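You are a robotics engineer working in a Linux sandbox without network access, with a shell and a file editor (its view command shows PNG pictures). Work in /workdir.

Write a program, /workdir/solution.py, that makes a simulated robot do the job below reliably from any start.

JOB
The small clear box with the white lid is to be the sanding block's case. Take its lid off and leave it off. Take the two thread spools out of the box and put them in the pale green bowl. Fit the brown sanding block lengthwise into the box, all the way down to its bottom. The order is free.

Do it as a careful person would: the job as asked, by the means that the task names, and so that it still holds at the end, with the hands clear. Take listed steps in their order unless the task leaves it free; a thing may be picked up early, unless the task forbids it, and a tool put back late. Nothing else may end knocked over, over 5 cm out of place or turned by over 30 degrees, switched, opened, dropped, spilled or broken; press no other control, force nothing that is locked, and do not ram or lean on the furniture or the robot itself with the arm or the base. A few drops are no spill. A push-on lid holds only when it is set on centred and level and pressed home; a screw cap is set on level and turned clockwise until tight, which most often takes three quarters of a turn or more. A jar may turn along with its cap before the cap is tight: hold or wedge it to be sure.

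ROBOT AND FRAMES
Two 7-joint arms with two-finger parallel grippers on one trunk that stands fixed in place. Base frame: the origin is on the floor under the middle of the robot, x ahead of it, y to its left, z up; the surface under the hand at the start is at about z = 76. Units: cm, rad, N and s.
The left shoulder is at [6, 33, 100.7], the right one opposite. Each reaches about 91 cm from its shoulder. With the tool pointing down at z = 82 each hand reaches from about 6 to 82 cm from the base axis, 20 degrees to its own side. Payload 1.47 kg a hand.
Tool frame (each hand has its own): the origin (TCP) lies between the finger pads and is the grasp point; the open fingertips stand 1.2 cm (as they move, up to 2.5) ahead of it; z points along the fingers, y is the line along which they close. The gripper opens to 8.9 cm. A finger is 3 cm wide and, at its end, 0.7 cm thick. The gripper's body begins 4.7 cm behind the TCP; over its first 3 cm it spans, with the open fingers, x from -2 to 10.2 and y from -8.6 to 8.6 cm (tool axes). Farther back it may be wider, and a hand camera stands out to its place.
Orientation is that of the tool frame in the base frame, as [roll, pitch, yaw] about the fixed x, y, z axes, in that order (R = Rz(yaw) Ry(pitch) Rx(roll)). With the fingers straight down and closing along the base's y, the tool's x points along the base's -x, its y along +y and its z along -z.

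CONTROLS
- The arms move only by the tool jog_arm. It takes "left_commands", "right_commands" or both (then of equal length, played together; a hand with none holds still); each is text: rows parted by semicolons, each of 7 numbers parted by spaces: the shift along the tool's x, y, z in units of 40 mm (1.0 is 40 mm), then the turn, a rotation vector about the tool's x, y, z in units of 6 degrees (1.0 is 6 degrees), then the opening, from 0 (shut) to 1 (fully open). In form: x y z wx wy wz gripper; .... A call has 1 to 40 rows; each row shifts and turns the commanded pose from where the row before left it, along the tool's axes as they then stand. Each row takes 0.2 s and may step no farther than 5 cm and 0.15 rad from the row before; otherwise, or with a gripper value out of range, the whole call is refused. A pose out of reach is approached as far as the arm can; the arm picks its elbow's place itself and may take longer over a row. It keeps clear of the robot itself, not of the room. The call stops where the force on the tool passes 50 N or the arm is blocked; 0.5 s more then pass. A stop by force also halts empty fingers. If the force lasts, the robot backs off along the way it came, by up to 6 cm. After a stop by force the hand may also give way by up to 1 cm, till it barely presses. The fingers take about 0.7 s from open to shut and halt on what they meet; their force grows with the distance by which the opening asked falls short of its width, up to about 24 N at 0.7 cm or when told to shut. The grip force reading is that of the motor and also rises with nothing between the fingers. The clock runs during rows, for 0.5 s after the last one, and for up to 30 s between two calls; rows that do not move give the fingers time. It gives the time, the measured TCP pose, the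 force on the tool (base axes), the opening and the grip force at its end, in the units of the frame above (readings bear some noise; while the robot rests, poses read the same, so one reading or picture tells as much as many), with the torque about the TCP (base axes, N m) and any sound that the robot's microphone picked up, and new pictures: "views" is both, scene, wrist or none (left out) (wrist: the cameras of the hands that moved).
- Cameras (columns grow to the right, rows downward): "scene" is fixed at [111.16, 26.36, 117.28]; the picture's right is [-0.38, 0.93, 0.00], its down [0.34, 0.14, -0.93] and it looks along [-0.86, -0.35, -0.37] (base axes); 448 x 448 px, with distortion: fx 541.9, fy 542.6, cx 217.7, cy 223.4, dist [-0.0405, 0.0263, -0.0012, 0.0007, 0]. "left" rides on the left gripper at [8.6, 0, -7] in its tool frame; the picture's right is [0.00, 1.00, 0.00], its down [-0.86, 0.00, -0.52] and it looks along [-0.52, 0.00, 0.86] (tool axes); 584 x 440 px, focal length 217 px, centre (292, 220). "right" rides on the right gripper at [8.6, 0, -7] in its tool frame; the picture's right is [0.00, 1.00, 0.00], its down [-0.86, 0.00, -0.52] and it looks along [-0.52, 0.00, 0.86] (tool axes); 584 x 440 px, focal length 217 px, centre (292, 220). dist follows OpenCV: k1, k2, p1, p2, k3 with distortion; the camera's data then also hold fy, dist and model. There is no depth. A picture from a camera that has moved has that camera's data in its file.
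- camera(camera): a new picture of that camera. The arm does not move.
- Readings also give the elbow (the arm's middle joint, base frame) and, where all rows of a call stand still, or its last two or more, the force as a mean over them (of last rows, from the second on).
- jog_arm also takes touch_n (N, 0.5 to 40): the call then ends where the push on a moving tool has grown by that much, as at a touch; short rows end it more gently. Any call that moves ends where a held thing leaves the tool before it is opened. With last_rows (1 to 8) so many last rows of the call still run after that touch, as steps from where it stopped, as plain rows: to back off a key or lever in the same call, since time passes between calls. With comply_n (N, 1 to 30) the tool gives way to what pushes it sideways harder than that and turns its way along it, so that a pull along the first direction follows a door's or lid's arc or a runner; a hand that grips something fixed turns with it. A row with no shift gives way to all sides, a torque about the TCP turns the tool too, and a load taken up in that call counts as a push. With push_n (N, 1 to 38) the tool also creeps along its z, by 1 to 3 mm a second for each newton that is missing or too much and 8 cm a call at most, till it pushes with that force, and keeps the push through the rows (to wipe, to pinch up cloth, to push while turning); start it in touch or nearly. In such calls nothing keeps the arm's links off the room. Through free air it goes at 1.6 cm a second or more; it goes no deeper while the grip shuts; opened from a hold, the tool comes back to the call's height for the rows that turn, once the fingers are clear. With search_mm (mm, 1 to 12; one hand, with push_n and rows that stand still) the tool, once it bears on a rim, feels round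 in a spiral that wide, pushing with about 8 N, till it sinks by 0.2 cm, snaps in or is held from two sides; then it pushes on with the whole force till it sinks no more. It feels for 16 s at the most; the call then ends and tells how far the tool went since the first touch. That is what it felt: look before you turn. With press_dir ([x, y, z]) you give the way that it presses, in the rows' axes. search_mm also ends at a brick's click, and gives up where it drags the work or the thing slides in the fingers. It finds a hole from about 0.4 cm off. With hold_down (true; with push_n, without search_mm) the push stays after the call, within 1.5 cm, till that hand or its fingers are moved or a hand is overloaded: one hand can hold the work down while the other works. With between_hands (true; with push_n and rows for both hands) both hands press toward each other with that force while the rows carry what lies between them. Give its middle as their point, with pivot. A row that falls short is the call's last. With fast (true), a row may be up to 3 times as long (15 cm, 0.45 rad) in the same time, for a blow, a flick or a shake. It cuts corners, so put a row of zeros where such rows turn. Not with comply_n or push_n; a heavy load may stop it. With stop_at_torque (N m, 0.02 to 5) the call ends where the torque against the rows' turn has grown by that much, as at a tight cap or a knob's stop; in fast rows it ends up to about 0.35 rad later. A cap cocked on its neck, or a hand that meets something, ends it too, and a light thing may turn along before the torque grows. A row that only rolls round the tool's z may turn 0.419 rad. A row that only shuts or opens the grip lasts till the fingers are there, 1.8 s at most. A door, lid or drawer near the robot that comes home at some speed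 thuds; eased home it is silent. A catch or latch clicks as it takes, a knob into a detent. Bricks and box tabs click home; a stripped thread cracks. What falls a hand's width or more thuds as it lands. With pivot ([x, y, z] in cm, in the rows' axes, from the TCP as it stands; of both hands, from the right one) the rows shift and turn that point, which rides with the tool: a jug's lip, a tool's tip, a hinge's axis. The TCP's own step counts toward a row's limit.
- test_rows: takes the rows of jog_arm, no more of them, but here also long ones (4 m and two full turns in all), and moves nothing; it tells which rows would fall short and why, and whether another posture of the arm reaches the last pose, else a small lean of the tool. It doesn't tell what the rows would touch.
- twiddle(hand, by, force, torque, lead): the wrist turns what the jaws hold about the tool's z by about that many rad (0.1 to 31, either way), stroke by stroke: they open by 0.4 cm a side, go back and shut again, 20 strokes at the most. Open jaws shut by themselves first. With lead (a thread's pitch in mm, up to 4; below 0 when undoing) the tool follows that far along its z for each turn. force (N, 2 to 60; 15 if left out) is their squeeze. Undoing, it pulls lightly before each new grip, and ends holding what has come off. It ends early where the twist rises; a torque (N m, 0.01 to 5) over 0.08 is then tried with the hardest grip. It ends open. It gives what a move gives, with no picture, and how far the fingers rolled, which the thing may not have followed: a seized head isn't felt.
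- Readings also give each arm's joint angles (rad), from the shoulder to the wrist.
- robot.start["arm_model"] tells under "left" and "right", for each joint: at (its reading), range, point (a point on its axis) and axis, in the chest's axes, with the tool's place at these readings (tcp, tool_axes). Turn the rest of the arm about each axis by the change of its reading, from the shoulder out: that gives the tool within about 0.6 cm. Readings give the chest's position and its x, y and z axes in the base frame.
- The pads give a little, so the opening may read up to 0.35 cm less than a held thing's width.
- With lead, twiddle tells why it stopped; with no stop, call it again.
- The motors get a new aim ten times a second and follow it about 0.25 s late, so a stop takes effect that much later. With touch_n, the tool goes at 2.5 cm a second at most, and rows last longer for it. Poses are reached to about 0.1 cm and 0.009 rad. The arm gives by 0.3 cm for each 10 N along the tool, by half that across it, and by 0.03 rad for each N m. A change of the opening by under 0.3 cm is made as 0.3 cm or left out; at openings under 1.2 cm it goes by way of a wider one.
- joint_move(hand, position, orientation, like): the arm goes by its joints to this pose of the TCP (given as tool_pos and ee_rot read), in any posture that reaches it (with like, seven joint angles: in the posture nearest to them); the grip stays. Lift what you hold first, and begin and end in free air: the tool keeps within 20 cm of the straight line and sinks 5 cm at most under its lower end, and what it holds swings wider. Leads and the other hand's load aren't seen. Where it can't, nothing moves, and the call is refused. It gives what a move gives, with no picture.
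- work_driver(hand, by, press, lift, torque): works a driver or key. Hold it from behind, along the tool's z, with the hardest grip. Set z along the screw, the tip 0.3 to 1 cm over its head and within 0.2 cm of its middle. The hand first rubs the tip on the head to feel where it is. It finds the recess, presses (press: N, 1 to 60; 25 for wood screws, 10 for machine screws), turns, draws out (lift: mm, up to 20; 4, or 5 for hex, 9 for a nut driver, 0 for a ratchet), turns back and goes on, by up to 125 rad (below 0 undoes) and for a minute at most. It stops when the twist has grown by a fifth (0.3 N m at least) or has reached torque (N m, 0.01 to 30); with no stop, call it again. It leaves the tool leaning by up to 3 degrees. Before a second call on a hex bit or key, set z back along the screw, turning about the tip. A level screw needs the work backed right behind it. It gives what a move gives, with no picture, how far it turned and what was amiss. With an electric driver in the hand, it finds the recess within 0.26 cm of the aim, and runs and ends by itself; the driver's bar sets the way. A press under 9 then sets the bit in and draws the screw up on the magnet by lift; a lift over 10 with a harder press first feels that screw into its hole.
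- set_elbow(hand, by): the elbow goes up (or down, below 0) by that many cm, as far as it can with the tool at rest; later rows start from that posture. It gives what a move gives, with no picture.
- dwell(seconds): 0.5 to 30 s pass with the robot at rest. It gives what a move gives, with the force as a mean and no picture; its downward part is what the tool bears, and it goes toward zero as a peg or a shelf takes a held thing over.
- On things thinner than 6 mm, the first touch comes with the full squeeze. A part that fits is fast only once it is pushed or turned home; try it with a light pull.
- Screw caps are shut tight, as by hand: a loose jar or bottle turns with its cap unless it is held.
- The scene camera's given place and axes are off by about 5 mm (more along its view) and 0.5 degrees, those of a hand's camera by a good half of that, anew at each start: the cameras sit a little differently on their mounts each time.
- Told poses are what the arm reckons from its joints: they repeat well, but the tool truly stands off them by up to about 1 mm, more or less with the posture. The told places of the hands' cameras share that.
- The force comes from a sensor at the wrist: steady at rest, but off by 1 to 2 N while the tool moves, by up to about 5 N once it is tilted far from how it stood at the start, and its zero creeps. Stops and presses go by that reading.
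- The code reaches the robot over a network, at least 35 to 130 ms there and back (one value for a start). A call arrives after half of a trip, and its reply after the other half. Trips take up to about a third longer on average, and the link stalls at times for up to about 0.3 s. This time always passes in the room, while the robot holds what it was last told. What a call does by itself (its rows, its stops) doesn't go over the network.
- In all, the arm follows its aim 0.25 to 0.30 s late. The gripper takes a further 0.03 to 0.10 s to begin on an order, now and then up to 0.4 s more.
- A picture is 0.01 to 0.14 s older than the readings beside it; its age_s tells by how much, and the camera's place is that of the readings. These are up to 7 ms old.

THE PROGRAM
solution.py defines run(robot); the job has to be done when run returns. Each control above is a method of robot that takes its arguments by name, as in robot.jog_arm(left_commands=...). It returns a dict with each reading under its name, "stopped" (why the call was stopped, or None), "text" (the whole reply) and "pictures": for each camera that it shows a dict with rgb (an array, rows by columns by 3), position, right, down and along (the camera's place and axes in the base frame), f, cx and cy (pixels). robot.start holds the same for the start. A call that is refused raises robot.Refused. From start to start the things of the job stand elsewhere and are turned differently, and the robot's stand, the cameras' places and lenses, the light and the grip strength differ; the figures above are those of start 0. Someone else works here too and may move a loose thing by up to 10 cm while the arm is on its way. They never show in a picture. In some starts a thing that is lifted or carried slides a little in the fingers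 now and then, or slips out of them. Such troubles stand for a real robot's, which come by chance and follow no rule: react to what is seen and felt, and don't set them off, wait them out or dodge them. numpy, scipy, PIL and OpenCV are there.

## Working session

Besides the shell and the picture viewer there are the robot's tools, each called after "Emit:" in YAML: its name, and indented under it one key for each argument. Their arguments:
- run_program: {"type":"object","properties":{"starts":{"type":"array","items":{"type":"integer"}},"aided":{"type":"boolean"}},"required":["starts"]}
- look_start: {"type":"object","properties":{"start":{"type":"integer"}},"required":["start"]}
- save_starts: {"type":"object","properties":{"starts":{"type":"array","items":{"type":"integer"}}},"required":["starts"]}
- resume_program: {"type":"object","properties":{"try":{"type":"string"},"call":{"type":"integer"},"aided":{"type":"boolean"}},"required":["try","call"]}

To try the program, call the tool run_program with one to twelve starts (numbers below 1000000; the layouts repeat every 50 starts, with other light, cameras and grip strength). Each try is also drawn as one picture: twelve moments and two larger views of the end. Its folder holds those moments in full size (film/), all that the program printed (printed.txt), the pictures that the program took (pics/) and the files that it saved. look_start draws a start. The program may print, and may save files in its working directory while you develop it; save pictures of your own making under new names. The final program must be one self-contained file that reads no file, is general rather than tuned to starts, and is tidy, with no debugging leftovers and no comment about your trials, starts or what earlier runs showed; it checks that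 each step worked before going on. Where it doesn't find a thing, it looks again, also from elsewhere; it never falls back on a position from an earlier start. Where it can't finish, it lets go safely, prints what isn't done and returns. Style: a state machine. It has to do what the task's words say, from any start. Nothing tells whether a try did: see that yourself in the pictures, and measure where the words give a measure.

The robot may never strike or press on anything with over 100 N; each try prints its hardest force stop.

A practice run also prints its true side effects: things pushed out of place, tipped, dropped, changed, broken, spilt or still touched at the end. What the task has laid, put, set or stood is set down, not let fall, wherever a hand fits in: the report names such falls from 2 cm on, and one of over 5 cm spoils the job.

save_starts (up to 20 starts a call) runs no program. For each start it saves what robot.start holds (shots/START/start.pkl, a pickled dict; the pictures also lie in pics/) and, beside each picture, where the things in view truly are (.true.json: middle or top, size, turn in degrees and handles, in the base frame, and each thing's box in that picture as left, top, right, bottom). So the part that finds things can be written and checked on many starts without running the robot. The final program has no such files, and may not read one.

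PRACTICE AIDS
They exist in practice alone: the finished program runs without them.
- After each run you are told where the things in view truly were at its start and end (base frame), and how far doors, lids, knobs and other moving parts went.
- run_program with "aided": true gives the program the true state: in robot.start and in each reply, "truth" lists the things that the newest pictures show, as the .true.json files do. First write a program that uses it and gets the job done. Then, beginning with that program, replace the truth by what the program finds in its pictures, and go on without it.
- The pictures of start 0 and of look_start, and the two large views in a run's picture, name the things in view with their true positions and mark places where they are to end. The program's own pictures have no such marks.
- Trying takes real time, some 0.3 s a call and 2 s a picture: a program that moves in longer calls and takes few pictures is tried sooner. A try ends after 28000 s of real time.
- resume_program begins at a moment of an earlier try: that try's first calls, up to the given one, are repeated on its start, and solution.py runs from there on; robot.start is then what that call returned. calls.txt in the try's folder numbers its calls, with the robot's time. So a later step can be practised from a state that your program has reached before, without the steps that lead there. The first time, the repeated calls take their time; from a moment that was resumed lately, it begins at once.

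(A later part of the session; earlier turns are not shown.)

```bash
cd /workdir && cat p2_see.py
```

```text
# ------------------------------------------------------------------------------ vision

def ramp(values, zero, one):
    return np.clip((values - zero) / (one - zero), 0, 1)


def ring(outline, z):
    """Points round an outline at a height."""
    length, width, radius = outline
    angles = np.radians(np.arange(0, 360, 15) + 7.5)
    outward = np.c_[np.cos(angles), np.sin(angles)]
    xy = np.sign(outward) * [length - radius, width - radius] + radius * outward
    return np.c_[xy, np.full(len(xy), z)]


def circle(radius, z):
    return ring((radius, radius, radius), z)


HULLS = {
    'box': np.r_[ring(BOX_RIM, BOX_HEIGHT), ring(BOX_FOOT, 0.2)],
    'lid': np.r_[ring(LID_RIM, -0.15), ring(LID_RIM, -1.1)],
    'bowl': np.r_[circle(BOWL_RADIUS, BOWL_HEIGHT), circle(BOWL_FOOT, 0)],
    'block': np.array([(BLOCK_HALF - 0.2 + bulge) * signs for bulge in 0.18 * np.eye(3)
                       for signs in product((-1, 1), repeat=3)]),
    'spool': np.r_[circle(SPOOL_RADIUS, -SPOOL_HALF), circle(SPOOL_RADIUS, SPOOL_HALF)],
    'thread': np.r_[circle(THREAD_RADIUS, -THREAD_HALF), circle(THREAD_RADIUS, THREAD_HALF)],
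    'fingertip': np.array(list(product((-1.28, 1.28), (-0.38, 0.38), (0, 2.2)))),
}
ALL = X, Y, Z, YAW, LEAN, SIDE = range(6)
AREA_CORNER, AREA_SIZE = np.array([28.0, -70.0]), np.array([70, 140])

# A colour is the ramps from unlike to like that bound its red, and those that bound its blue.
COLOURS = {
    'brown': ([(0.0, 0.08)], [(-0.12, -0.32)]),
    'white': ([(-0.085, -0.05), (0.05, 0.02)], [(-0.033, -0.058), (-0.2, -0.14)]),
    'pale green': ([(-0.03, -0.085)], [(0.05, 0.0)]),
    'green': ([(-0.12, -0.22)], [(-0.14, -0.3)]),
    'yellow': ([(-0.05, 0.05), (0.4, 0.3)], [(-0.55, -0.8)]),
    'not table': ([], [(-0.008, -0.026)]),
}


@dataclass(frozen=True)
class Sight:
    """What has been learnt about a camera and the table that it sees."""
    camera_error: np.ndarray
    table_colour: np.ndarray
    table_edge: float


class View:
    """A hand camera's picture. Its colours are log ratios to green, less those of the table."""

    def __init__(self, picture, hand, gap, sight):
        self.hand = hand
        self.eye = np.asarray(picture['position']) + (hand.turn @ sight.camera_error if sight else 0)
        self.focal = picture['f']
        self.lens = (np.array([[self.focal, 0, picture['cx'] - 0.5],
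                               [0, self.focal, picture['cy'] - 0.5], [0, 0, 1]])
                     @ [picture['right'], picture['down'], picture['along']])
        logs = np.log(cv2.GaussianBlur(picture['rgb'].astype(np.float32), (0, 0), 1.0) + 2)
        self.light = logs[..., 1]
        self.hidden = np.zeros(self.light.shape, np.uint8)
        self.hide_hand(gap)
        colour = logs[..., ::2] - logs[..., 1:2]
        self.table_colour = sight.table_colour if sight else self.commonest(colour)
        self.red, self.blue = cv2.split((colour - self.table_colour).astype(np.float32))
        self.table_edge = AREA_CORNER[0]
        self.table_edge = sight.table_edge if sight else self.nearest_bare()

    def nearest_bare(self):
        """The x at which the bare table begins."""
        clutter = self.level(self.clutter, TABLE, 1.0)
        bare = (clutter < 1).sum(axis=1) > 0.5 * np.isfinite(clutter).sum(axis=1) + 2
        return AREA_CORNER[0] + np.argmax(bare)

    def commonest(self, colour):
        values = cv2.blur(colour, (5, 5))[self.hidden == 0]
        edges = np.arange(-0.4, 0.4, 0.004)
        counts = cv2.GaussianBlur(np.histogram2d(*values.T, bins=[edges, edges])[0], (0, 0), 1.5)
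        peak = edges[list(np.unravel_index(counts.argmax(), counts.shape))] + 0.002
        return values[np.abs(values - peak).max(axis=1) < 0.015].mean(axis=0)

    def paint(self, image, points, value):
        cv2.fillConvexPoly(image, cv2.convexHull(self.project(points).astype(np.int32)), value)

    def hide(self, points):
        """Leave a convex body's part of the picture out of all fits."""
        self.paint(self.hidden, points, 1)

    def hide_hand(self, gap):
        tip = -fingertip(gap)
        finger = [(-0.1, tip - 0.2), (1.1, tip - 0.2), (-0.1, tip + 5), (1.8, tip + 5)]
        links = [(-0.1, tip + 3.8), (2.2, tip + 3.8), (5, 2.8), (-0.1, 6), (7, 6)]
        for sign, part in product((-1, 1), (finger, links)):
            self.hide(self.hand.world([(x, sign * (gap / 2 + y), z)
                                       for y, z in part for x in (-1.75, 1.75)]))
        self.hide(self.hand.world(list(product((-3, 3), (-9, 9), (4.4, 6)))))

    def project(self, points):
        seen = (np.asarray(points) - self.eye) @ self.lens.T
        return seen[..., :2] / np.maximum(seen[..., 2:], 0.1)

    def masked(self, image):
        return np.where(self.hidden, np.nan, image).astype(np.float32)

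    def sample(self, image, points):
        return sample(image, self.project(points))

    def level(self, image, z, cell):
        """An image as it lies on a level over the table, with x down and y across."""
        steps = np.c_[[0, cell, 0], [cell, 0, 0], np.r_[AREA_CORNER, z] - self.eye]
        size = [round(length / cell) for length in AREA_SIZE[::-1]]
        level = cv2.warpPerspective(image, self.lens @ steps, size, borderValue=math.nan,
                                    flags=cv2.INTER_LINEAR | cv2.WARP_INVERSE_MAP)
        level[:round((self.table_edge - AREA_CORNER[0]) / cell)] = np.nan
        return level

    def likeness(self, colour):
        """How much each pixel looks like a colour, from 0 to 1, and NaN where it is hidden."""
        image = 1.0
        for channel, ramps in zip((self.red, self.blue), COLOURS[colour]):
            for zero, one in ramps:
                image = image * ramp(channel, zero, one)
        return self.masked(image)

    @cached_property
    def clutter(self):
        tint = np.hypot(cv2.blur(self.red, (3, 3)), cv2.blur(self.blue, (3, 3))) / 0.04
        grain = np.abs(self.light - cv2.GaussianBlur(self.light, (0, 0), 2)) / 0.04
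        return self.masked(cv2.dilate(np.maximum(tint, grain), np.ones((3, 3))))

    def is_bare(self, points):
        return bool((self.sample(self.clutter, points) < 1).all())


def sample(image, pixels):
    grid = np.asarray(pixels, np.float32)
    values = cv2.remap(image, grid.reshape(len(grid), -1, 2), None, cv2.INTER_LINEAR,
                       borderMode=cv2.BORDER_CONSTANT, borderValue=math.nan)
    return values.reshape(grid.shape[:-1])


def mean_seen(values, otherwise=0.0):
    seen = values[np.isfinite(values)]
    return float(seen.mean()) if len(seen) else otherwise


@dataclass(frozen=True)
class Match:
    pose: Pose
    shown: float   # share of the silhouette's edge that is in sight
    edged: float   # share of that part which lies on an edge of the image
    filled: float  # mean of the image within the silhouette


def silhouette(view, hull, pose, count=96):
    """Points along a convex body's silhouette, in its own frame, with their outward normals."""
    pixels = view.project(pose.world(hull))
    corners = cv2.convexHull(pixels.astype(np.float32), returnPoints=False).ravel()
    nexts = np.roll(corners, -1)
    sides = pixels[nexts] - pixels[corners]
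    lengths = np.linalg.norm(sides, axis=1) + 1e-6
    along = (np.arange(count) + 0.5) / count * lengths.sum()
    side = np.searchsorted(np.cumsum(lengths), along)
    left = ((np.cumsum(lengths)[side] - along) / lengths[side])[:, None]
    normals = (sides[:, ::-1] * [1, -1] / lengths[:, None])[side]
    return hull[corners[side]] * left + hull[nexts[side]] * (1 - left), normals


def find_edges(image, pixels, normals, reach):
    """Where the image falls most along each normal: offsets, and falls or NaN if hidden."""
    steps = np.arange(-reach - 4, reach + 5)
    profile = sample(image, pixels[:, None] + normals[:, None] * steps[:, None])
    kernel = np.array([0.5, 1, 1, 0, -1, -1, -0.5]) / 2.5
    falls = np.lib.stride_tricks.sliding_window_view(profile, 7, axis=1) @ kernel
    hidden = np.isnan(falls[:, reach + 1])
    falls = np.nan_to_num(falls).clip(0)
    nearness = 1 - 0.3 * np.abs(steps[4:-4]) / reach
    best = (falls[:, 1:-1] * nearness).argmax(axis=1) + 1
    before, peak, after = (falls[np.arange(len(best)), best + k] for k in (-1, 0, 1))
    fine = 0.5 * (after - before) / np.maximum(2 * peak - before - after, 1e-3)
    return best - reach - 1 + fine.clip(-1, 1), np.where(hidden, np.nan, peak)


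def fit(view, shape, image, pose, free, reach=1.5, frame=None):
    """Move a body's free coordinates until its silhouette lies on the edges of the image."""
    def placed(values):
        return Pose.at(*values) if frame is None else frame * Pose.at(*values)

    values = np.array([*pose.pos, pose.yaw, pose.lean, pose.side])
    nudges = np.diag([0.1, 0.1, 0.1, 1, 1, 1])[list(free)]
    scale = view.focal / np.linalg.norm(placed(values).pos - view.eye)
    for span in (reach, reach, 0.6 * reach, 0.4 * reach, 0.3, 0.25):
        span = int(np.clip(span * scale, 2, 45))
        points, normals = silhouette(view, HULLS[shape], placed(values))
        pixels = view.project(placed(values).world(points))
        offsets, falls = find_edges(image, pixels, normals, span)
        slopes = np.array([((view.project(placed(values + nudge).world(points)) - pixels)
                            * normals).sum(axis=1) for nudge in nudges])
        change = np.zeros(len(free))
        for softness in (1.0, 0.4, 0.25):
            misses = (offsets - change @ slopes) / max(1.0, softness * span)
            weighted = slopes * np.nan_to_num(falls) ** 2 / (1 + misses ** 2) ** 2
            change = np.linalg.solve(weighted @ slopes.T + 0.02 * np.eye(len(free)),
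                                     weighted @ offsets)
        values += change.clip(-25, 25) @ nudges
    points, normals = silhouette(view, HULLS[shape], placed(values))
    pixels = view.project(placed(values).world(points))
    _, falls = find_edges(image, pixels, normals, int(np.clip(0.15 * scale, 1, 5)))
    inside = pixels + (pixels.mean(axis=0) - pixels) * np.reshape([0.15, 0.35, 0.6], (3, 1, 1))
    return Match(Pose.at(*values), np.isfinite(falls).mean(), mean_seen(ramp(falls, 0.15, 0.45)),
                 mean_seen(sample(image, inside)))


def best_match(matches, edged, filled=0.7, shown=0.4):
    """The pose of the best among the matches that are good enough, or None."""
    good = [m for m in matches if m.edged > edged and m.filled > filled and m.shown > shown]
    return max(good, key=lambda m: m.edged + 0.3 * m.shown).pose if good else None


def peaks(score, least, apart, most):
    """The cells of the highest peaks of a score, so many cells apart."""
    score, cells = np.nan_to_num(score), []
    while len(cells) < most and score.max() > least:
        row, column = np.unravel_index(score.argmax(), score.shape)
        cells.append((row, column))
        cv2.circle(score, (int(column), int(row)), apart, 0, -1)
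    return cells


def search(view, image, outline, z, most=3):
    """Poses on a level where an outline is best filled by the image and stands out from it."""
    cell = 0.5
    level = np.nan_to_num(view.level(image, z, cell), nan=0.3)
    span = np.arange(-22, 23) * cell
    around = np.stack(np.meshgrid(span, span, [0], indexing='ij'), -1)[:, :, 0]
    yaws = [0] if outline[0] == outline[2] else range(-90, 90, 15)
    scores = []
    for yaw in yaws:
        distance = outline_distance(Pose.at(0, 0, 0, yaw).local(around)[..., :2], outline)
        inside, border = distance < 0, (distance > 0) & (distance < 2)
        scores.append(cv2.filter2D(level, -1, inside / inside.sum() - border / border.sum()))
    turn = np.argmax(scores, axis=0)
    return [Pose.at(*(AREA_CORNER + np.multiply(at, cell)), z, yaws[turn[at]])
            for at in peaks(np.max(scores, axis=0), 0.25, round(1.5 * outline[1] / cell), most)]


def turned_like(pose, before):
    """Among the half turns of a pose about its own axes, the one nearest to an earlier pose."""
    if pose is None:
        return None
    turns = [pose.turn * signs for signs in ((1, 1, 1), (1, -1, -1), (-1, 1, -1), (-1, -1, 1))]
    like = np.eye(3) if before is None else before.turn
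    return Pose.of(pose.pos, max(turns, key=lambda turn: (turn * like).sum() + 9 * turn[2, 2]))


def find_camera_error(view):
    """How far the camera is from its told place, in the hand's frame, by the open fingertips."""
    brightness = np.exp(view.light)
    dark = ramp(brightness / cv2.dilate(brightness, np.ones((31, 31))), 0.85, 0.35)
    tips = np.array([(0, sign * (WIDE_OPEN / 2 + 0.5), -fingertip(WIDE_OPEN)) for sign in (-1, 1)])
    told = view.hand.local(view.eye)
    rays = []
    for tip in tips:
        seeds = [Pose(tip + [x, y, 0]) for x, y in product((-0.6, 0, 0.6), repeat=2)]
        seen = best_match([fit(view, 'fingertip', dark, seed, (X, Y), 0.6, view.hand)
                           for seed in seeds], edged=0.4, filled=0.3)
        if seen is None:
            return None
        rays.append(seen.pos - told)
    across = [np.eye(3) - np.outer(ray, ray) / (ray @ ray) for ray in rays]
    error = np.linalg.solve(sum(across), sum(a @ tip for a, tip in zip(across, tips))) - told
    return error if np.linalg.norm(error) < 2 else None


def find_bowl(view, before):
    image = view.likeness('pale green')
    seeds = [before] if before else []
    seeds += search(view, image, (BOWL_RADIUS,) * 3, TABLE + BOWL_HEIGHT)
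    return best_match([fit(view, 'bowl', image, seed.at_height(TABLE), (X, Y)) for seed in seeds],
                      edged=0.7, shown=0.25)


def fit_box(view, seed):
    """The clear box shows as a faint tint against the table right round it."""
    table = ((np.abs(view.blue) < 0.035) & (view.hidden == 0)).astype(np.float32)
    view.paint(table, seed.world(HULLS['box'] * [1.1, 1.15, 1]), 0)
    around = [cv2.GaussianBlur(image, (0, 0), 16) for image in (table * view.blue, table)]
    image = view.masked(ramp(view.blue - around[0] / (around[1] + 0.01), -0.006, -0.024))
    return [fit(view, 'box', image, seed, (X, Y, YAW), reach) for reach in (0.6, 1.5)]


def find_box(view, before):
    opaque = np.maximum(view.likeness('white'), view.likeness('pale green'))
    clear = view.likeness('not table') * (1 - cv2.erode(opaque, np.ones((5, 5))))
    seeds = [before] if before else []
    seeds += search(view, clear, BOX_RIM, TABLE + BOX_HEIGHT - 1, most=4)
    matches = [match for seed in seeds for match in fit_box(view, seed.at_height(TABLE))]
    return turned_like(best_match(matches, edged=0.68, filled=0.25, shown=0.2), None)


def fit_at_rest(view, shape, image, level_seeds, free_seeds):
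    """A pose in which a body lies level, or a free one if that fits clearly better."""
    matches = [fit(view, shape, image, seed, (X, Y, YAW)) for seed in level_seeds]
    for seed in [] if best_match(matches, edged=0.88) else free_seeds:
        match = fit(view, shape, image, seed, ALL, reach=2.5)
        lowest = match.pose.world(HULLS[shape])[:, 2].min() - TABLE
        if match.shown > 0.7 and -1 < lowest < BOX_HEIGHT + 2.5:
            matches.append(replace(match, edged=match.edged - 0.15))
    return best_match(matches, edged=0.62)


def find_lid(view, before):
    image = view.likeness('white')
    heights = (LID_ON_BOX, LID_ON_TABLE)
    seeds = [seed for z in heights for seed in search(view, image, LID_RIM, z, most=2)]
    seeds += [before.levelled(z) for z in heights if before]
    tilted = [replace(seed, side=side) for seed in seeds for side in (-30, 0, 30)]
    return turned_like(fit_at_rest(view, 'lid', image, seeds, tilted), None)


def find_block(view, before):
    image = view.likeness('brown')
    seeds = [before] if before else []
    seeds += search(view, image, (*BLOCK_HALF[:2], 0), TABLE + 2 * BLOCK_HALF[2])
    level = [seed.levelled(TABLE + BLOCK_HALF[2]) for seed in seeds]
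    tilted = [replace(seed, side=seed.side + side) for seed in seeds for side in (-45, 0, 45, 90)]
    return turned_like(fit_at_rest(view, 'block', image, level, tilted), before)


def find_held_block(view, held):
    """The block's pose in the frame of the hand that holds it."""
    image = view.likeness('brown')
    pads = Pose.at(0, 0, 1 - fingertip(2 * BLOCK_HALF[1]))
    on_pads = pads.inverse() * Pose(held.pos * [1, 0, 1], lean=held.lean)
    seeds = [replace(pads, lean=sag) * on_pads for sag in (0, -15, 15, -35, 35)]
    return best_match([fit(view, 'block', image, seed, (X, Y, Z, YAW, LEAN), frame=view.hand)
                       for seed in seeds], edged=0.7, shown=0.3)


def standing_spools(view, colour):
    """Scores and poses of spools that stand under dark holes with a flange's colour round them."""
    thread, flange = view.likeness(colour), view.likeness(FLANGES[colour])
    light = view.masked(view.light)
    usual = np.nanmedian(light)
    cell, top = 0.12, BOTTOM + 2 * SPOOL_HALF - 0.1
    holes = cv2.morphologyEx(np.nan_to_num(view.level(light, top, cell), nan=9),
                             cv2.MORPH_BLACKHAT, np.ones((9, 9), np.uint8))
    tint = np.nan_to_num(view.level(flange, top, cell))
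    tint = cv2.blur(tint, (17, 17)) - 0.7 * cv2.blur(tint, (45, 45))
    for at in peaks(cv2.GaussianBlur(ramp(holes, 0.1, 0.7), (0, 0), 2) * ramp(tint, 0.1, 0.45),
                    least=0.12, apart=10, most=16):
        pose = Pose.at(*(AREA_CORNER + np.multiply(at, cell)), top - SPOOL_HALF)
        end = pose.world(np.r_[circle(0.7, SPOOL_HALF), circle(0.95, SPOOL_HALF)])
        shade = view.sample(light, end)
        hole = view.sample(view.light, pose.world(circle(0.1, SPOOL_HALF)))
        end_score = (mean_seen(view.sample(flange, end))
                     * mean_seen(ramp(np.abs(shade - np.roll(shade, 2)), 0.2, 0.1))
                     * ramp(mean_seen(shade) - mean_seen(hole, 9), 0.25, 0.5)
                     * ramp(mean_seen(shade) - usual, -1.25, -0.95))
        toward = (view.eye - pose.pos)[:2] / np.linalg.norm(view.eye - pose.pos)
        body = np.concatenate([circle(THREAD_RADIUS, z) for z in (-1.2, -0.4, 0.4, 1.2)])
        body = body[body[:, :2] @ toward > 0.3]
        weight = np.clip(np.linalg.norm(toward) - 0.25, 0, 0.35)
        thread_score = mean_seen(view.sample(thread, pose.world(body))) if len(body) else 0.0
        yield (1 - weight) * end_score + weight * thread_score, pose


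def lying_spools(view, colour):
    """Scores and poses of spools that lie where their thread shows."""
    thread = view.likeness(colour)
    seeds = search(view, thread, (THREAD_HALF, THREAD_RADIUS, 0), BOTTOM + SPOOL_RADIUS - 0.2)
    for seed, turn in product(seeds, (0, 45, 90, 135)):
        match = fit(view, 'thread', thread, Pose(seed.pos, seed.yaw + turn, 90), (X, Y, YAW), 0.8)
        yield 0.9 * match.filled * (0.5 + 0.5 * match.edged * match.shown), match.pose


def find_spool(view, before, colour):
    """A spool that stands, with no lean, or lies along its yaw."""
    found = [(score, pose) for kind in (standing_spools, lying_spools)
             for score, pose in kind(view, colour) if score > 0.5]
    if not found:
        return None
    spool, yaw = max(found, key=lambda item: item[0])[1], before.yaw if before else 0.0
    return replace(spool, yaw=yaw + wrap(spool.yaw - yaw, 180)) if spool.lean else spool


def locate(view, name, before):
    """Where a view shows a thing, or None. Its earlier pose, if any, is tried among others."""
    if name in THREADS:
        return find_spool(view, before, name)
    finders = {'box': find_box, 'lid': find_lid, 'bowl': find_bowl, 'block': find_block}
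    return finders[name](view, before)
```

```bash
cd /workdir && cat p3_arm.py p4_plan.py
```

```text
# ------------------------------------------------------------------------------- hands

class Link:
    """The robot, with its newest readings."""

    def __init__(self, robot):
        self.robot = robot
        self.readings = robot.start

    def jog(self, **arguments):
        try:
            self.readings = self.robot.jog_arm(**arguments)
        except self.robot.Refused as refusal:
            raise Setback(f'a move was refused: {refusal}') from refusal
        return self.readings['stopped']


class Hand:
    """One arm with its gripper and its camera."""

    def __init__(self, link, name):
        self.link = link
        self.name = name
        self.opening = WIDE_OPEN
        self.held_width = None
        self.sight = None
        self.home = Pose.at(40, 50 * SIDES[name], 104)

    def reading(self, what):
        return self.link.readings[f'{self.name}_{what}']

    @property
    def pose(self):
        """The hand's pose, its yaw counted the way that the wrist is wound."""
        turn = Rotation.from_euler('xyz', self.reading('ee_rot')).as_matrix() @ TOOL_AXES
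        pose = Pose.of(self.reading('tool_pos'), turn)
        wound = SIDES[self.name] * math.degrees(self.reading('joint angles')[6])
        return replace(pose, yaw=wound + wrap(pose.yaw - wound))

    @property
    def gap(self):
        return self.reading('finger_gap')

    def rows(self, goal, step):
        start = self.pose
        first = np.array([start.yaw, start.lean, start.side])
        swing = np.array([wrap(goal.yaw), goal.lean, goal.side]) - first
        shift = goal.pos - start.pos
        count = max(1, math.ceil(np.linalg.norm(shift) / step),
                    math.ceil(np.linalg.norm(swing) / 7.0))
        path = [Pose(start.pos + t * shift, *(first + t * swing))
                for t in np.linspace(0, 1, count + 1)]
        rows = []
        for a, b in zip(path, path[1:]):
            turn = Rotation.from_matrix(a.turn.T @ b.turn).as_rotvec(degrees=True)
            rows.append([*(TOOL_AXES @ a.local(b.pos) / 4), *(TOOL_AXES @ turn / 6)])
        return rows

    def jog(self, rows, **options):
        grip = min(1.0, self.opening / WIDE_OPEN)
        text = '; '.join(' '.join(f'{value:.5f}' for value in (*row, grip)) for row in rows)
        stopped = self.link.jog(**{f'{self.name}_commands': text}, **options)
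        if self.held_width is not None and self.gap < 0.4 * self.held_width:
            self.held_width = None
            raise Setback(f'the {self.name} hand lost what it held')
        return stopped

    def go(self, goal, step=3.5, touch=None):
        """Move in a straight line, step cm a row. Tell whether a touch ended the move."""
        options = {} if touch is None else {'touch_n': touch}
        for _ in range(4):
            rows = self.rows(goal, step)
            stopped = self.jog(rows[:40], **options)
            if stopped and 'left the tool' not in stopped:
                if touch is None:
                    raise Setback(f'the {self.name} hand met something')
                return True
            if not stopped and len(rows) <= 40:
                break
        if np.linalg.norm(self.pose.pos - goal.pos) > 1.0:
            raise Setback(f'the {self.name} hand fell short of its goal')
        return False

    def travel(self, goal, height=TRAVEL_HEIGHT):
        """Go to a pose over the top of the things on the table."""
        if self.pose.apart(goal) < 2 and abs(self.pose.yaw - goal.yaw) < 15:
            self.go(goal)
            return
        if self.pose.pos[2] < height - 0.5:
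            self.go(self.pose.at_height(height), step=2)
        self.go(goal.at_height(max(height, goal.pos[2])))
        if goal.pos[2] < height:
            self.go(goal, step=2)

    def lower(self, goal, beyond=1.0, touch=3.0):
        """Sink until a touch. Give the height over the goal there, or None for no touch."""
        above = goal.raised(1.2)
        touched = self.pose.pos[2] > above.pos[2] and self.go(above, step=0.5, touch=touch + 1)
        if touched or self.go(goal.raised(-beyond), step=0.15, touch=touch):
            return self.pose.pos[2] - goal.pos[2]
        return None

    def open(self, gap=WIDE_OPEN):
        self.held_width = None
        if gap != self.opening:
            self.opening = gap
            self.jog([[0] * 6] * 3)

    def grip(self, least, most):
        """Shut the fingers on something between two widths."""
        self.open(0.0)
        if not least <= self.gap <= most:
            raise Setback(f'the {self.name} fingers stopped at {self.gap:.1f} cm')
        self.held_width = self.gap

    def release(self, margin=1.0):
        self.open(min(WIDE_OPEN, self.gap + margin))

    def look(self):
        picture = self.link.robot.camera(camera=self.name)['pictures'][self.name]
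        return View(picture, self.pose, self.gap, self.sight)


# ---------------------------------------------------------------------------- planning

MORE_LEAN = (0, 8, 16)  # added leans that let a hand reach farther
TIPPING_ROLL = 40       # a block on its edge tips flat when it is let go at this roll


@dataclass(frozen=True)
class Grasp:
    pose: Pose
    rest: Pose           # the hand's tilt with which the thing can be set down on the table
    width: float
    opening: float
    cost: float
    hand: str = ''
    direct: bool = True  # whether the same hand can take the thing on to its goal


def clearance(things, points, but=None):
    """Least distance of the points from the known things, negative inside of them."""
    least = math.inf
    for name, pose in things.items():
        if name == but:
            continue
        local = pose.local(points)
        xy, z = local[:, :2], local[:, 2]
        if name == 'box':
            depth = BOX_HEIGHT - z
            gaps = [outline_distance(xy, BOX_RIM) + 0.15 * np.maximum(depth - 0.5, 0),
                    -outline_distance(xy, BOX_MOUTH) - 0.08 * np.maximum(depth, 0), -depth]
        elif name == 'bowl':
            wall = np.interp(z, [0, BOWL_HEIGHT], [BOWL_FOOT, BOWL_RADIUS])
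            gaps = [np.abs(np.hypot(*xy.T) - wall) - 0.2, z - BOWL_HEIGHT]
        elif name == 'lid':
            gaps = [outline_distance(xy, LID_RIM), z]
        elif name == 'block':
            gaps = (np.abs(local) - BLOCK_HALF).T
        else:
            gaps = [np.hypot(*xy.T) - SPOOL_RADIUS, np.abs(z) - SPOOL_HALF]
        least = min(least, np.max(gaps, axis=0).min())
    return least


def tips_at(tips, width):
    """The hand's pose that has the fingertips, this far apart, at the given pose."""
    return tips.shifted(tips.turn[:, 2] * fingertip(width))


def strain(name, pose):
    """A cost that grows as the arm nears the end of its reach."""
    spare = spare_reach(name, pose)
    return math.inf if spare < 0 else 0.5 * max(0.0, 3 - spare)


def easiest(names, poses):
    """The hand and the pose that are reached best, with a liking for the earlier ones."""
    options = list(product(names, poses))
    costs = [strain(*option) + 0.2 * rank for rank, option in enumerate(options)]
    return options[int(np.argmin(costs))] if min(costs) < math.inf else None


def crowding(room):
    """A cost for having little room, or less than none."""
    return 4 * max(0.0, 1 - room) + 25 * max(0.0, -room)


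def best_grasp(things, name, options, onward):
    """Choose a hand and one of the grasps; onward tells the cost of going on with them."""
    grasps = []
    for option in options:
        pose = replace(option.pose, yaw=wrap(option.pose.yaw))
        hands = [hand for hand in SIDES if strain(hand, pose) < math.inf]
        points = pose.world(hand_points(option.opening))
        if not hands or pose.tilt > 55 or points[:, 2].min() < TABLE + 0.2:
            continue
        room = clearance(things, points, but=name)
        cost = option.cost + crowding(room) + (pose.yaw / 90) ** 2
        for hand in hands if room > -0.8 else []:
            further = onward(hand, pose)
            grasps.append(replace(option, pose=pose, hand=hand, direct=further < math.inf,
                                  cost=cost + strain(hand, pose) + min(further, 15)))
    if not grasps:
        raise Setback(f'no hand can get at the {label(name)}')
    return min(grasps, key=lambda grasp: grasp.cost)


def label(name):
    return f'{name} spool' if name in THREADS else name


def hull(name):
    return HULLS['spool' if name in THREADS else name]


def underside(name, pose):
    """The height of a thing's lowest point."""
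    return pose.world(hull(name))[:, 2].min()


def standing_on(spot, name, tilt, held):
    """The pose of a hand, of a given tilt, that has its held thing stand on a spot."""
    thing = tilt * held
    return tilt.shifted(np.subtract(spot, [*thing.pos[:2], underside(name, thing)]))


def spool_grasp(things, name):
    spool = things[name]
    options = []

    def offer(tips, width, play, cost):
        options.append(Grasp(tips_at(tips, width), replace(tips, yaw=0), width, width + play, cost))

    if spool.lean == 0:
        for turn, lean in product(range(-90, 91, 15), (0, 10, 20)):
            offer(Pose(spool.pos, things['box'].yaw + turn, lean), 2 * SPOOL_RADIUS, 1.3, lean / 20)
    else:
        for turn, lean, play in product(range(0, 360, 90), (0, -15, 15, 30), (1.6, 0.8)):
            width = 2 * (SPOOL_HALF if turn % 180 else SPOOL_RADIUS)
            dip = FINGER_HALF * abs(math.sin(math.radians(lean)))
            tips = Pose(spool.pos, spool.yaw + turn, lean).raised(0.35 + dip - SPOOL_RADIUS)
            offer(tips, width, play, abs(lean) / 15 + 0.5 * width - 3 * play)

    def onward(hand, pose):
        bowl, held = things['bowl'].at_height(BOTTOM), pose.inverse() * spool
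        tilts = {more: Pose(bowl.pos, heading(hand, bowl), pose.lean + more) for more in MORE_LEAN}
        return min(strain(hand, standing_on(bowl.pos, name, tilt, held)) + more / 10
                   for more, tilt in tilts.items())

    return best_grasp(things, name, options, onward)


def plan_put(things, name, grasp, held):
    """The hand's pose that sets a held spool in the bowl, with room for the other one, or None."""
    bowl = things['bowl'].at_height(BOTTOM)
    others = {other: things[other] for other in THREADS if other in things and other != name}
    ahead = heading(grasp.hand, bowl)
    best, least = None, math.inf
    for way, radius, turn, more in product(range(-180, 180, 30), (1.7, 2.1),
                                           range(-90, 91, 30), MORE_LEAN):
        spot = Pose(bowl.pos, ahead + way).world([-radius, 0, 0])
        pose = standing_on(spot, name, Pose(spot, wrap(ahead + turn), grasp.rest.lean + more), held)
        cost = strain(grasp.hand, pose) + more / 10 + abs(turn) / 60 + abs(way) / 360 + 4 * radius
        if cost < least:
            cost += (crowding(clearance(things, pose.world(hand_points(grasp.opening)), but=name))
                     + crowding(clearance(others, (pose * held).world(hull(name) * [1, 1, 0.4]))))
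        if cost < least:
            best, least = pose, cost
    return best


def block_grasp(things, name):
    block = things[name]
    on_edge = abs(block.turn[2, 1]) > abs(block.turn[2, 2])
    roll = math.copysign(90, -block.turn[2, 1]) if on_edge else 0
    frame = block * Pose.at(0, 0, 0, side=roll)
    _, half_width, half_height = BLOCK_HALF[[0, 2, 1]] if on_edge else BLOCK_HALF
    width = 2 * half_width
    options = []
    for turn, along, lean, side, play in product((0, 180), (-3.7, 0, 3.7), range(-30, 46, 15),
                                                 (0, -10, 10, -20, 20), (1.6, 0.9)):
        dip = (FINGER_HALF * abs(math.sin(math.radians(lean)))
               + (width + play) / 2 * abs(math.sin(math.radians(side))))
        depth = min(1.9, 2.55 - dip)
        if depth > 0.9:
            tips = Pose.at(along, 0, half_height - depth, 0, lean, side)
            pose = frame * Pose.at(0, 0, 0, turn) * tips_at(tips, width)
            rest = replace(tips, side=TIPPING_ROLL) if on_edge else tips
            cost = abs(side) / 3 + (lean / 45) ** 2 - 2 * play
            options.append(Grasp(pose, rest, width, width + play, cost))

    def onward(hand, pose):
        held = held_block(pose, block)
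        if abs(held.turn[2, 1]) > 0.1 or abs(held.local([0, 0, -fingertip(width)])[0]) < 2:
            return math.inf
        entry = plan_entry(things['box'], held)
        return strain(hand, entry.hand) + 2 * entry.short + (entry.hand.lean / 30) ** 2

    return best_grasp(things, name, options, onward)


def held_block(hand, block):
    """The block's pose in a hand's frame, its x axis toward the camera's side."""
    held = hand.inverse() * block
    return held if abs(held.yaw) < 90 else held * Pose.at(0, 0, 0, 180)


@dataclass(frozen=True)
class Entry:
    hand: Pose    # where the hand lets go
    way: int      # toward which end of the box the block slopes down
    short: float  # how far the block's low end then is over the bottom
    spare: float  # how much deeper the fingers may go before they wedge in the box


def plan_entry(box, held):
    """Slope the block so that its free end is on the bottom and the fingers over the rim."""
    reach = fingertip(2 * BLOCK_HALF[1])
    tips = held.local([[-FINGER_HALF, 0, -reach], [FINGER_HALF, 0, -reach]])
    way = -1 if tips[:, 0].mean() > 0 else 1
    corner = BLOCK_HALF * [way, 0, -1]
    for slope in range(24, 37):
        block = Pose.at(0, 0, 0, box.yaw, -way * slope)
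        foot = 5.7 - 2 * BLOCK_HALF[2] * math.sin(math.radians(slope))
        block = block.shifted(box.world([way * foot, 0, BOTTOM - TABLE]) - block.world(corner))
        spare = block.world(tips)[:, 2].min() - (TABLE + BOX_HEIGHT)
        if spare > 0.25:
            break
    short = max(0.0, -spare)
    return Entry((block * held.inverse()).raised(short), way, short, spare + short)


def free_spot(things, name, overview, half, cost):
    """The place of least cost where the table is bare for a thing of this half size."""
    patch = np.array(list(product(*(np.linspace(-h, h, int(2 * h) + 1) for h in half), [0])))
    spots = [Pose.at(x, y, TABLE) for x, y in product(range(36, 76, 2), range(-56, 48, 2))]
    for spot in sorted((spot for spot in spots if cost(spot) < math.inf), key=cost):
        points = spot.world(patch)
        if (overview.is_bare(points)
                and min(clearance(things, points + [0, 0, z], but=name) for z in (1, 4.8)) > 1):
            return spot
    raise Setback(f'there is no free place for the {label(name)}')
```

```bash
cd /workdir && cat p5_job.py
```

```text
# ----------------------------------------------------------------------- state machine

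class State(Enum):
    PREPARE = auto()
    SURVEY = auto()
    CALIBRATE = auto()
    CHECK_LID = auto()
    HOLD_BOX = auto()
    PULL_LID = auto()
    PARK_LID = auto()
    CHECK_SPOOLS = auto()
    PICK_SPOOL = auto()
    PUT_SPOOL = auto()
    CHECK_BLOCK = auto()
    PICK_BLOCK = auto()
    FIT_BLOCK = auto()
    SEAT_BLOCK = auto()
    SET_ASIDE = auto()
    RECOVER = auto()
    DONE = auto()


class Job:
    """Each state is the method of its name: it does one step and gives the next state."""
    MOST_SETBACKS = 14
    MOST_STEPS = 150
    GOALS = {State.CHECK_LID: 'the lid off the box',
             State.CHECK_SPOOLS: 'both spools in the bowl',
             State.CHECK_BLOCK: 'the block down in the box'}

    def __init__(self, robot):
        link = Link(robot)
        self.hands = {name: Hand(link, name) for name in SIDES}
        self.hand = self.hands['left']  # the hand at work
        self.things = {}                # the newest pose of each thing that has been seen
        self.overview = None            # the newest view of the whole table
        self.target = None              # name of the thing in work
        self.grasp = None
        self.held = None                # pose of the held thing in the hand's frame
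        self.low_end = 1
        self.opened = False
        self.seated = False
        self.open_goals = set(self.GOALS)

    def run(self):
        state, setbacks = State.PREPARE, 0
        for _ in range(self.MOST_STEPS):
            try:
                state = self.step(state)
            except Setback as setback:
                print(f'{state.name}: {setback}')
                state, setbacks = State.RECOVER, setbacks + 1
            if state is State.DONE or setbacks > self.MOST_SETBACKS:
                break
        self.finish()

    def step(self, state):
        return getattr(self, state.name.lower())()

    def finish(self):
        for hand in self.hands_in_order():
            try:
                self.let_go(hand)
                hand.travel(hand.home)
            except Setback as setback:
                print(f'While clearing the hands: {setback}')
        left = [text for goal, text in self.GOALS.items() if goal in self.open_goals]
        print('Not done: ' + '; '.join(left) if left else 'Done: ' + '; '.join(self.GOALS.values()))

    # Helpers of the states.

    def hands_in_order(self):
        """The hands, the higher one first."""
        return sorted(self.hands.values(), key=lambda hand: -hand.pose.pos[2])

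    def use(self, name):
        """Put a hand to work, with the other one out of its way."""
        for hand in self.hands.values():
            if hand.name != name and hand.pose.apart(hand.home) > 2:
                hand.travel(hand.home)
        self.hand = self.hands[name]
        return self.hand

    def let_go(self, hand):
        """Set down what a hand holds and bring the hand up into free air."""
        level = hand.pose.lean > 60 and hand.pose.pos[2] < TABLE + 8
        if hand.held_width is not None and not level:
            hand.go(hand.pose.at_height(TABLE + 2), step=0.3, touch=3)
        if hand.opening == 0:
            hand.release()
        if level:
            hand.go(hand.pose.shifted(Pose.at(0, 0, 0, hand.pose.yaw).world([-6, 0, 1])), step=1)
        if hand.pose.pos[2] < TRAVEL_HEIGHT:
            hand.go(hand.pose.at_height(TRAVEL_HEIGHT), step=1.5)

    def look(self):
        """A view of the hand at work, without the thing that it holds."""
        view = self.hand.look()
        if self.hand.held_width is not None:
            if self.target == 'block' and self.grasp.direct:
                self.held = find_held_block(view, self.held) or self.held
            margin = 1.08 if self.target == 'block' else 1.3
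            view.hide((view.hand * self.held).world(margin * hull(self.target)))
        return view

    def view_of(self, place, aside=0.0, height=20.0):
        """Look down on a place with the hand at work, or else with the other one."""
        names = sorted(SIDES, key=lambda name: name != self.hand.name)
        for back, name in product((11, 17, 23, 32), names):
            pose = Pose.at(place.pos[0] - back, place.pos[1] + aside, TABLE + height, lean=back + 11)
            if spare_reach(name, pose) > 1:
                self.use(name).travel(pose)
                return self.look()
        raise Setback('a place is too far away to look at')

    def update(self, name, view):
        """Note where a view shows a thing. Tell whether it does."""
        seen = locate(view, name, self.things.get(name))
        if seen is not None:
            self.things[name] = seen
            if name == 'lid' and not self.opened:
                self.things['box'] = seen.levelled(TABLE)
        return seen is not None

    def find(self, name):
        """Find a thing near its last place, looking from several sides. Give that view."""
        for aside, height in ((0, 20), (7, 28), (-7, 28)):
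            view = self.view_of(self.things[name], aside, height)
            if self.update(name, view):
                return view
        del self.things[name]
        raise Setback(f'the {label(name)} is not where it was')

    def stays(self, name):
        """Look whether a thing is still in its place, and note where it is."""
        hand, before = self.hand, self.things[name]
        if self.update(name, self.look()):
            return self.things[name].is_near(before)
        self.find(name)
        self.use(hand.name)
        return False

    def in_bowl(self, name):
        return name in self.things and self.things[name].apart(self.things['bowl']) < 4.4

    def lid_is_on(self):
        return self.things['lid'].is_near(self.things['box'].at_height(LID_ON_BOX), 1.5, 12)

    def pick(self, plan):
        """Take the target and lift it, following it if it moves while the hand comes near."""
        name = self.target
        for attempt in range(6):
            grasp = plan(self.things, name)
            on_thing = self.things[name].inverse() * grasp.pose
            hand = self.use(grasp.hand)
            hand.opening = grasp.opening
            hover = max(TABLE + 10.5, grasp.pose.pos[2] + 4)
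            hand.travel(grasp.pose.at_height(hover), height=hover + 2.5)
            if not self.stays(name):
                continue
            goal = self.things[name] * on_thing
            hand.go(goal.at_height(hover))
            if not hand.go(goal, step=0.5, touch=4) or hand.pose.pos[2] < goal.pos[2] + 0.6:
                seen = locate(self.look(), name, self.things[name])
                if seen is None or seen.apart(self.things[name]) < 1.2 + 0.3 * attempt:
                    break
            hand.go(hand.pose.at_height(hover), step=1.5)
        else:
            raise Setback(f'the fingers do not get round the {label(name)}')
        hand.grip(grasp.width - 0.7, grasp.width + 0.7)
        self.grasp, self.held = grasp, hand.pose.inverse() * self.things[name]
        rise = TABLE + BOX_HEIGHT + 1.5 - underside(name, self.things[name])
        hand.go(hand.pose.raised(max(2.0, rise)), step=1.5)

    def press(self, end, force):
        """Press on one end of the block in the box. Give that end's height over the bottom."""
        box = self.things['box']
        spot = box.world([3.2 * end, 0, BOTTOM - TABLE + 2 * BLOCK_HALF[2]])
        poses = [tips_at(Pose(spot, box.yaw, lean), 0) for lean in (0, 15, 30)]
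        choice = easiest(sorted(SIDES, key=lambda name: name != self.hand.name), poses)
        if choice is None:
            raise Setback('no hand reaches into the box')
        hand, pose = self.use(choice[0]), choice[1]
        hand.open(0.0)
        hand.travel(pose.raised(6.5), height=pose.pos[2] + 6.5)
        hand.go(pose.raised(2), step=0.4, touch=4)
        if not hand.go(pose.raised(-1.2), step=0.12, touch=force):
            raise Setback('the fingers do not feel the block in the box')
        height = hand.pose.world(hand_points(0.0))[:, 2].min() - spot[2]
        hand.go(pose.raised(6.5), step=1.5)
        return height

    # The states.

    def prepare(self):
        """Turn the cameras outward, away from the robot."""
        for hand in self.hands.values():
            hand.go(hand.home)
        return State.SURVEY

    def survey(self):
        """Find the box, the bowl and the block from high up."""
        places = (('left', 41, 6), ('left', 52, 18), ('right', 46, -12), ('left', 32, 25))
        for index, (name, x, y) in enumerate(places):
            hand = self.use(name)
            hand.opening = WIDE_OPEN
            hand.travel(Pose.at(x, y, TABLE + 34, lean=30))
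            view = self.look()
            self.overview = self.overview if index else view
            for thing in ('bowl', 'block', 'box' if self.opened else 'lid'):
                self.update(thing, view)
            missing = [thing for thing in ('box', 'bowl', 'block') if thing not in self.things]
            if not missing:
                calibrated = all(hand.sight for hand in self.hands.values())
                return State.CHECK_LID if calibrated else State.CALIBRATE
        raise Setback('not found: ' + ', '.join(missing))

    def calibrate(self):
        """Learn how each camera sits and sees colours, from the open fingers against the table."""
        for hand in self.hands.values():
            for back, out in ((3, 38), (0, 31), (6, 45)):
                x, y = self.things['box'].pos[0] - back, out * SIDES[hand.name]
                hand.travel(Pose.at(min(x, 66), y, TABLE + 16, lean=28))
                view = hand.look()
                error = find_camera_error(view)
                if error is not None:
                    break
            hand.sight = Sight(np.zeros(3) if error is None else error, view.table_colour,
                               self.overview.table_edge)
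        return State.CHECK_LID

    def check_lid(self):
        """See whether the lid is on the box, rests against it or is clear of it."""
        self.open_goals.add(State.CHECK_LID)
        view = self.view_of(self.things['box']) if self.opened else self.find('lid')
        if self.update('lid', view):
            lid = self.things['lid']
            if self.lid_is_on():
                return State.HOLD_BOX
            self.opened = True
            if lid.world(hull('lid'))[:, 2].max() > LID_ON_TABLE + 1.5:
                return State.PULL_LID
        if not self.update('box', view):
            view = self.find('box')
        for name in THREADS:
            if not self.in_bowl(name) and not self.update(name, view):
                self.things.pop(name, None)
        self.open_goals.remove(State.CHECK_LID)
        return State.CHECK_SPOOLS

    def hold_box(self):
        """The left hand takes the box's near end under the lid, while the right one watches."""
        left, right = self.hands['left'], self.use('right')
        hold = Pose.at(-5.9, 0, 2.6, lean=68)
        self.opened = False

        def box_stays():
            before = self.things['box']
            if not self.update('lid', right.look()):
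                raise Setback('the box is not where it was')
            return self.things['box'].is_near(before)

        right.travel(self.things['box'] * Pose.at(-2.5, -4.2, 22))
        box_stays()
        left.opening = WIDE_OPEN
        for _ in range(4):
            left.travel(self.things['box'] * hold.shifted([-7, 0, 7]))
            if box_stays():
                left.go(self.things['box'] * hold.shifted([-5.5, 0, 0.6]), step=0.5, touch=5)
                if box_stays():
                    break
        else:
            raise Setback('the box does not stay in its place')
        left.go(self.things['box'] * hold.shifted([-4, 0, 0]), step=0.5, touch=4)
        left.go(self.things['box'] * hold, step=0.5, touch=4)
        left.grip(7.2, 8.4)
        if not box_stays():
            raise Setback('the box is not well between the fingers')
        return State.PULL_LID

    def pull_lid(self):
        """Pinch the raised rim of the lid and pull the lid up off the box."""
        left, right = self.hands['left'], self.hands['right']
        box_width = left.held_width

        def pinch():
            spots = [self.things['lid'] * Pose.at(-2.5, side * (LID_RIM[1] - 0.7), -0.35)
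                     for side in (-1, 1)]
            return tips_at(spots[0] if box_width else min(spots, key=self.things['box'].apart), 3.0)

        right.opening = 3.0
        if box_width is None:
            self.use('right').travel(pinch().raised(10), height=TRAVEL_HEIGHT + 4)
            if not self.stays('lid'):
                return State.CHECK_LID
        right.go(pinch().raised(2.5), step=2)
        height = right.lower(pinch())
        if height is None or height > 1.2:
            raise Setback('the fingers do not come down on the lid')
        right.grip(0.7, 1.8)
        self.opened = True
        self.held = pinch().inverse() * self.things['lid']
        right.go(right.pose.raised(1.5), step=0.15)
        rise = TABLE + BOX_HEIGHT + 3 - underside('lid', right.pose * self.held)
        right.go(right.pose.raised(max(0.0, rise)), step=0.7)
        if box_width and abs(left.gap - box_width) > 0.4:
            raise Setback('the box came up with its lid')
        return State.PARK_LID

    def park_lid(self):
        left, right = self.hands['left'], self.hands['right']
        wish = self.things['box'].shifted([0, -19, 0])

        def goal(spot):
            return spot.at_height(LID_ON_TABLE) * self.held.inverse()

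        spot = free_spot(self.things, 'lid', self.overview, (10, 7),
                         lambda spot: wish.apart(spot) + strain('right', goal(spot)))
        right.go(goal(spot).at_height(right.pose.pos[2]), step=2.5)
        height = right.lower(goal(spot), beyond=1.5)
        self.things['lid'] = spot.at_height(LID_ON_TABLE)
        if height is None or height > 3:
            self.opened = height is None
            raise Setback('the lid does not meet the table')
        right.release(1.6)
        self.let_go(right)
        self.let_go(left)
        self.use('left')
        return State.CHECK_LID

    def check_spools(self):
        """See which spools are in the bowl, and search for any whose place is not known."""
        self.open_goals.add(State.CHECK_SPOOLS)
        outside = [name for name in THREADS if name in self.things and not self.in_bowl(name)]
        lost = [name for name in THREADS if name not in outside]
        for name in lost:
            self.things.pop(name, None)
        view = self.find('bowl')
        bowl, box = self.things['bowl'], self.things['box']
        places = [(bowl, 8), (box, 0), (bowl, -8), (box, 12), (box, -12),
                  *((Pose.at(x, y, TABLE), 0) for y in (15, 45, -15, -45) for x in (45, 72))]
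        while (lost := [name for name in lost if not self.update(name, view)]) and places:
            view = self.view_of(*places.pop(0))
        for name in THREADS:
            if name in self.things and not self.in_bowl(name):
                self.target = name
                return State.PICK_SPOOL
        if not lost:
            self.open_goals.remove(State.CHECK_SPOOLS)
        return State.CHECK_BLOCK

    def pick_spool(self):
        self.pick(spool_grasp)
        return State.PUT_SPOOL if self.grasp.direct else State.SET_ASIDE

    def put_spool(self):
        hand, name = self.hand, self.target
        other = THREADS[1 - THREADS.index(name)]
        height = hand.pose.pos[2]
        for allowed in (1.0, 1.0, 1.8, 1.8, 3.0):
            goal = plan_put(self.things, name, self.grasp, self.held)
            if goal is None:
                break
            hand.go(goal.at_height(height))
            before = self.things['bowl']
            if self.stays('bowl'):
                goal = goal.shifted(self.things['bowl'].pos - before.pos)
                hand.go(goal.at_height(height))
                early = hand.lower(goal, beyond=1.4)
                if early is not None and early < allowed:
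                    self.things[name] = hand.pose * self.held
                    hand.release(0.9)
                    self.let_go(hand)
                    return State.CHECK_SPOOLS
                hand.go(hand.pose.at_height(height), step=1.5)
            self.update(other, self.find('bowl'))
            self.use(hand.name)
        return State.SET_ASIDE

    def check_block(self):
        self.open_goals.add(State.CHECK_BLOCK)
        view = self.find('block')
        block = self.things['block']
        if block.apart(self.things['box']) < 12 and not self.update('box', view):
            self.find('box')
        inside = self.things['box'].inverse() * block
        if (abs(inside.pos[0]) > 3 or abs(inside.pos[1]) > 1.5 or abs(inside.turn[1, 1]) < 0.96):
            self.target, self.seated = 'block', False
            return State.PICK_BLOCK
        if not self.seated:
            return State.SEAT_BLOCK
        self.open_goals.remove(State.CHECK_BLOCK)
        return State.DONE

    def pick_block(self):
        self.pick(block_grasp)
        self.held = held_block(self.hand.pose, self.hand.pose * self.held)
        return State.FIT_BLOCK if self.grasp.direct else State.SET_ASIDE

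    def fit_block(self):
        """Lower the block's free end to the bottom of the box and let the other end follow."""
        hand = self.hand

        def hover(aside=0.0):
            entry = plan_entry(self.things['box'], self.held)
            shift = self.things['box'].turn @ [-0.5 * entry.way, aside, 0]
            hand.go(entry.hand.shifted(shift).raised(BOX_HEIGHT + 1 - entry.short))
            return entry

        doubted = None
        for _ in range(6):
            entry = plan_entry(self.things['box'], self.held)
            if entry.short > 2.5 or spare_reach(hand.name, entry.hand) < -1:
                break
            hover(math.copysign(9, self.things['box'].local(hand.pose.pos)[1]))
            if not self.stays('box'):
                continue
            hover()
            box = self.things['box']
            seen = locate(self.look(), 'box', box) or doubted
            if not (seen and seen.is_near(box)):
                doubted = box
                continue
            entry = hover()
            above = hand.pose
            if hand.go(above.at_height(entry.hand.pos[2] + 0.8), step=0.4, touch=4):
                hand.go(above, step=1)
                continue
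            hand.go(entry.hand.raised(0.8), step=0.3, touch=4)
            hand.lower(entry.hand, beyond=entry.spare)
            self.things['block'], self.low_end = hand.pose * self.held, entry.way
            hand.release()
            self.let_go(hand)
            return State.CHECK_BLOCK
        return State.SET_ASIDE

    def seat_block(self):
        """Press both ends of the block down, and feel by their heights that it is on the bottom."""
        for force in (18, 25):
            heights = {end: self.press(end, push)
                       for end, push in ((self.low_end, 8), (-self.low_end, force))}
            self.low_end = min(heights, key=heights.get)
            if self.press(self.low_end, force - 10) < 0.8 and max(heights.values()) < 1.7:
                self.seated = True
                return State.CHECK_LID
        raise Setback('the block does not go down to the bottom')

    def set_aside(self):
        """Set the held thing down where it can be taken anew, if possible by either hand."""
        hand, name = self.hand, self.target
        start = hand.pose

        def goal(spot):
            return standing_on(spot.pos, name, self.grasp.rest, self.held)

        def cost(spot):
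            strains = [min(strain(other, spot.raised(5)), 2) for other in SIDES]
            return start.apart(spot) + strain(hand.name, goal(spot)) + 20 * sum(strains)

        half = (6.5, 5.5) if name == 'block' else (3.5, 3.5)
        pose = goal(free_spot(self.things, name, self.overview, half, cost))
        hand.go(pose.raised(BOX_HEIGHT + 2))
        if hand.lower(pose, beyond=1.5) is None:
            raise Setback(f'the {label(name)} does not meet the table')
        self.things[name] = hand.pose * self.held
        hand.release(1.3)
        hand.go(hand.pose.shifted(3 * hand.pose.turn[:, 2]), step=0.6)
        self.let_go(hand)
        self.find(name)
        return State.CHECK_BLOCK if name == 'block' else State.CHECK_SPOOLS

    def recover(self):
        for hand in self.hands_in_order():
            self.let_go(hand)
        return State.SURVEY


def run(robot):
    Job(robot).run()
```

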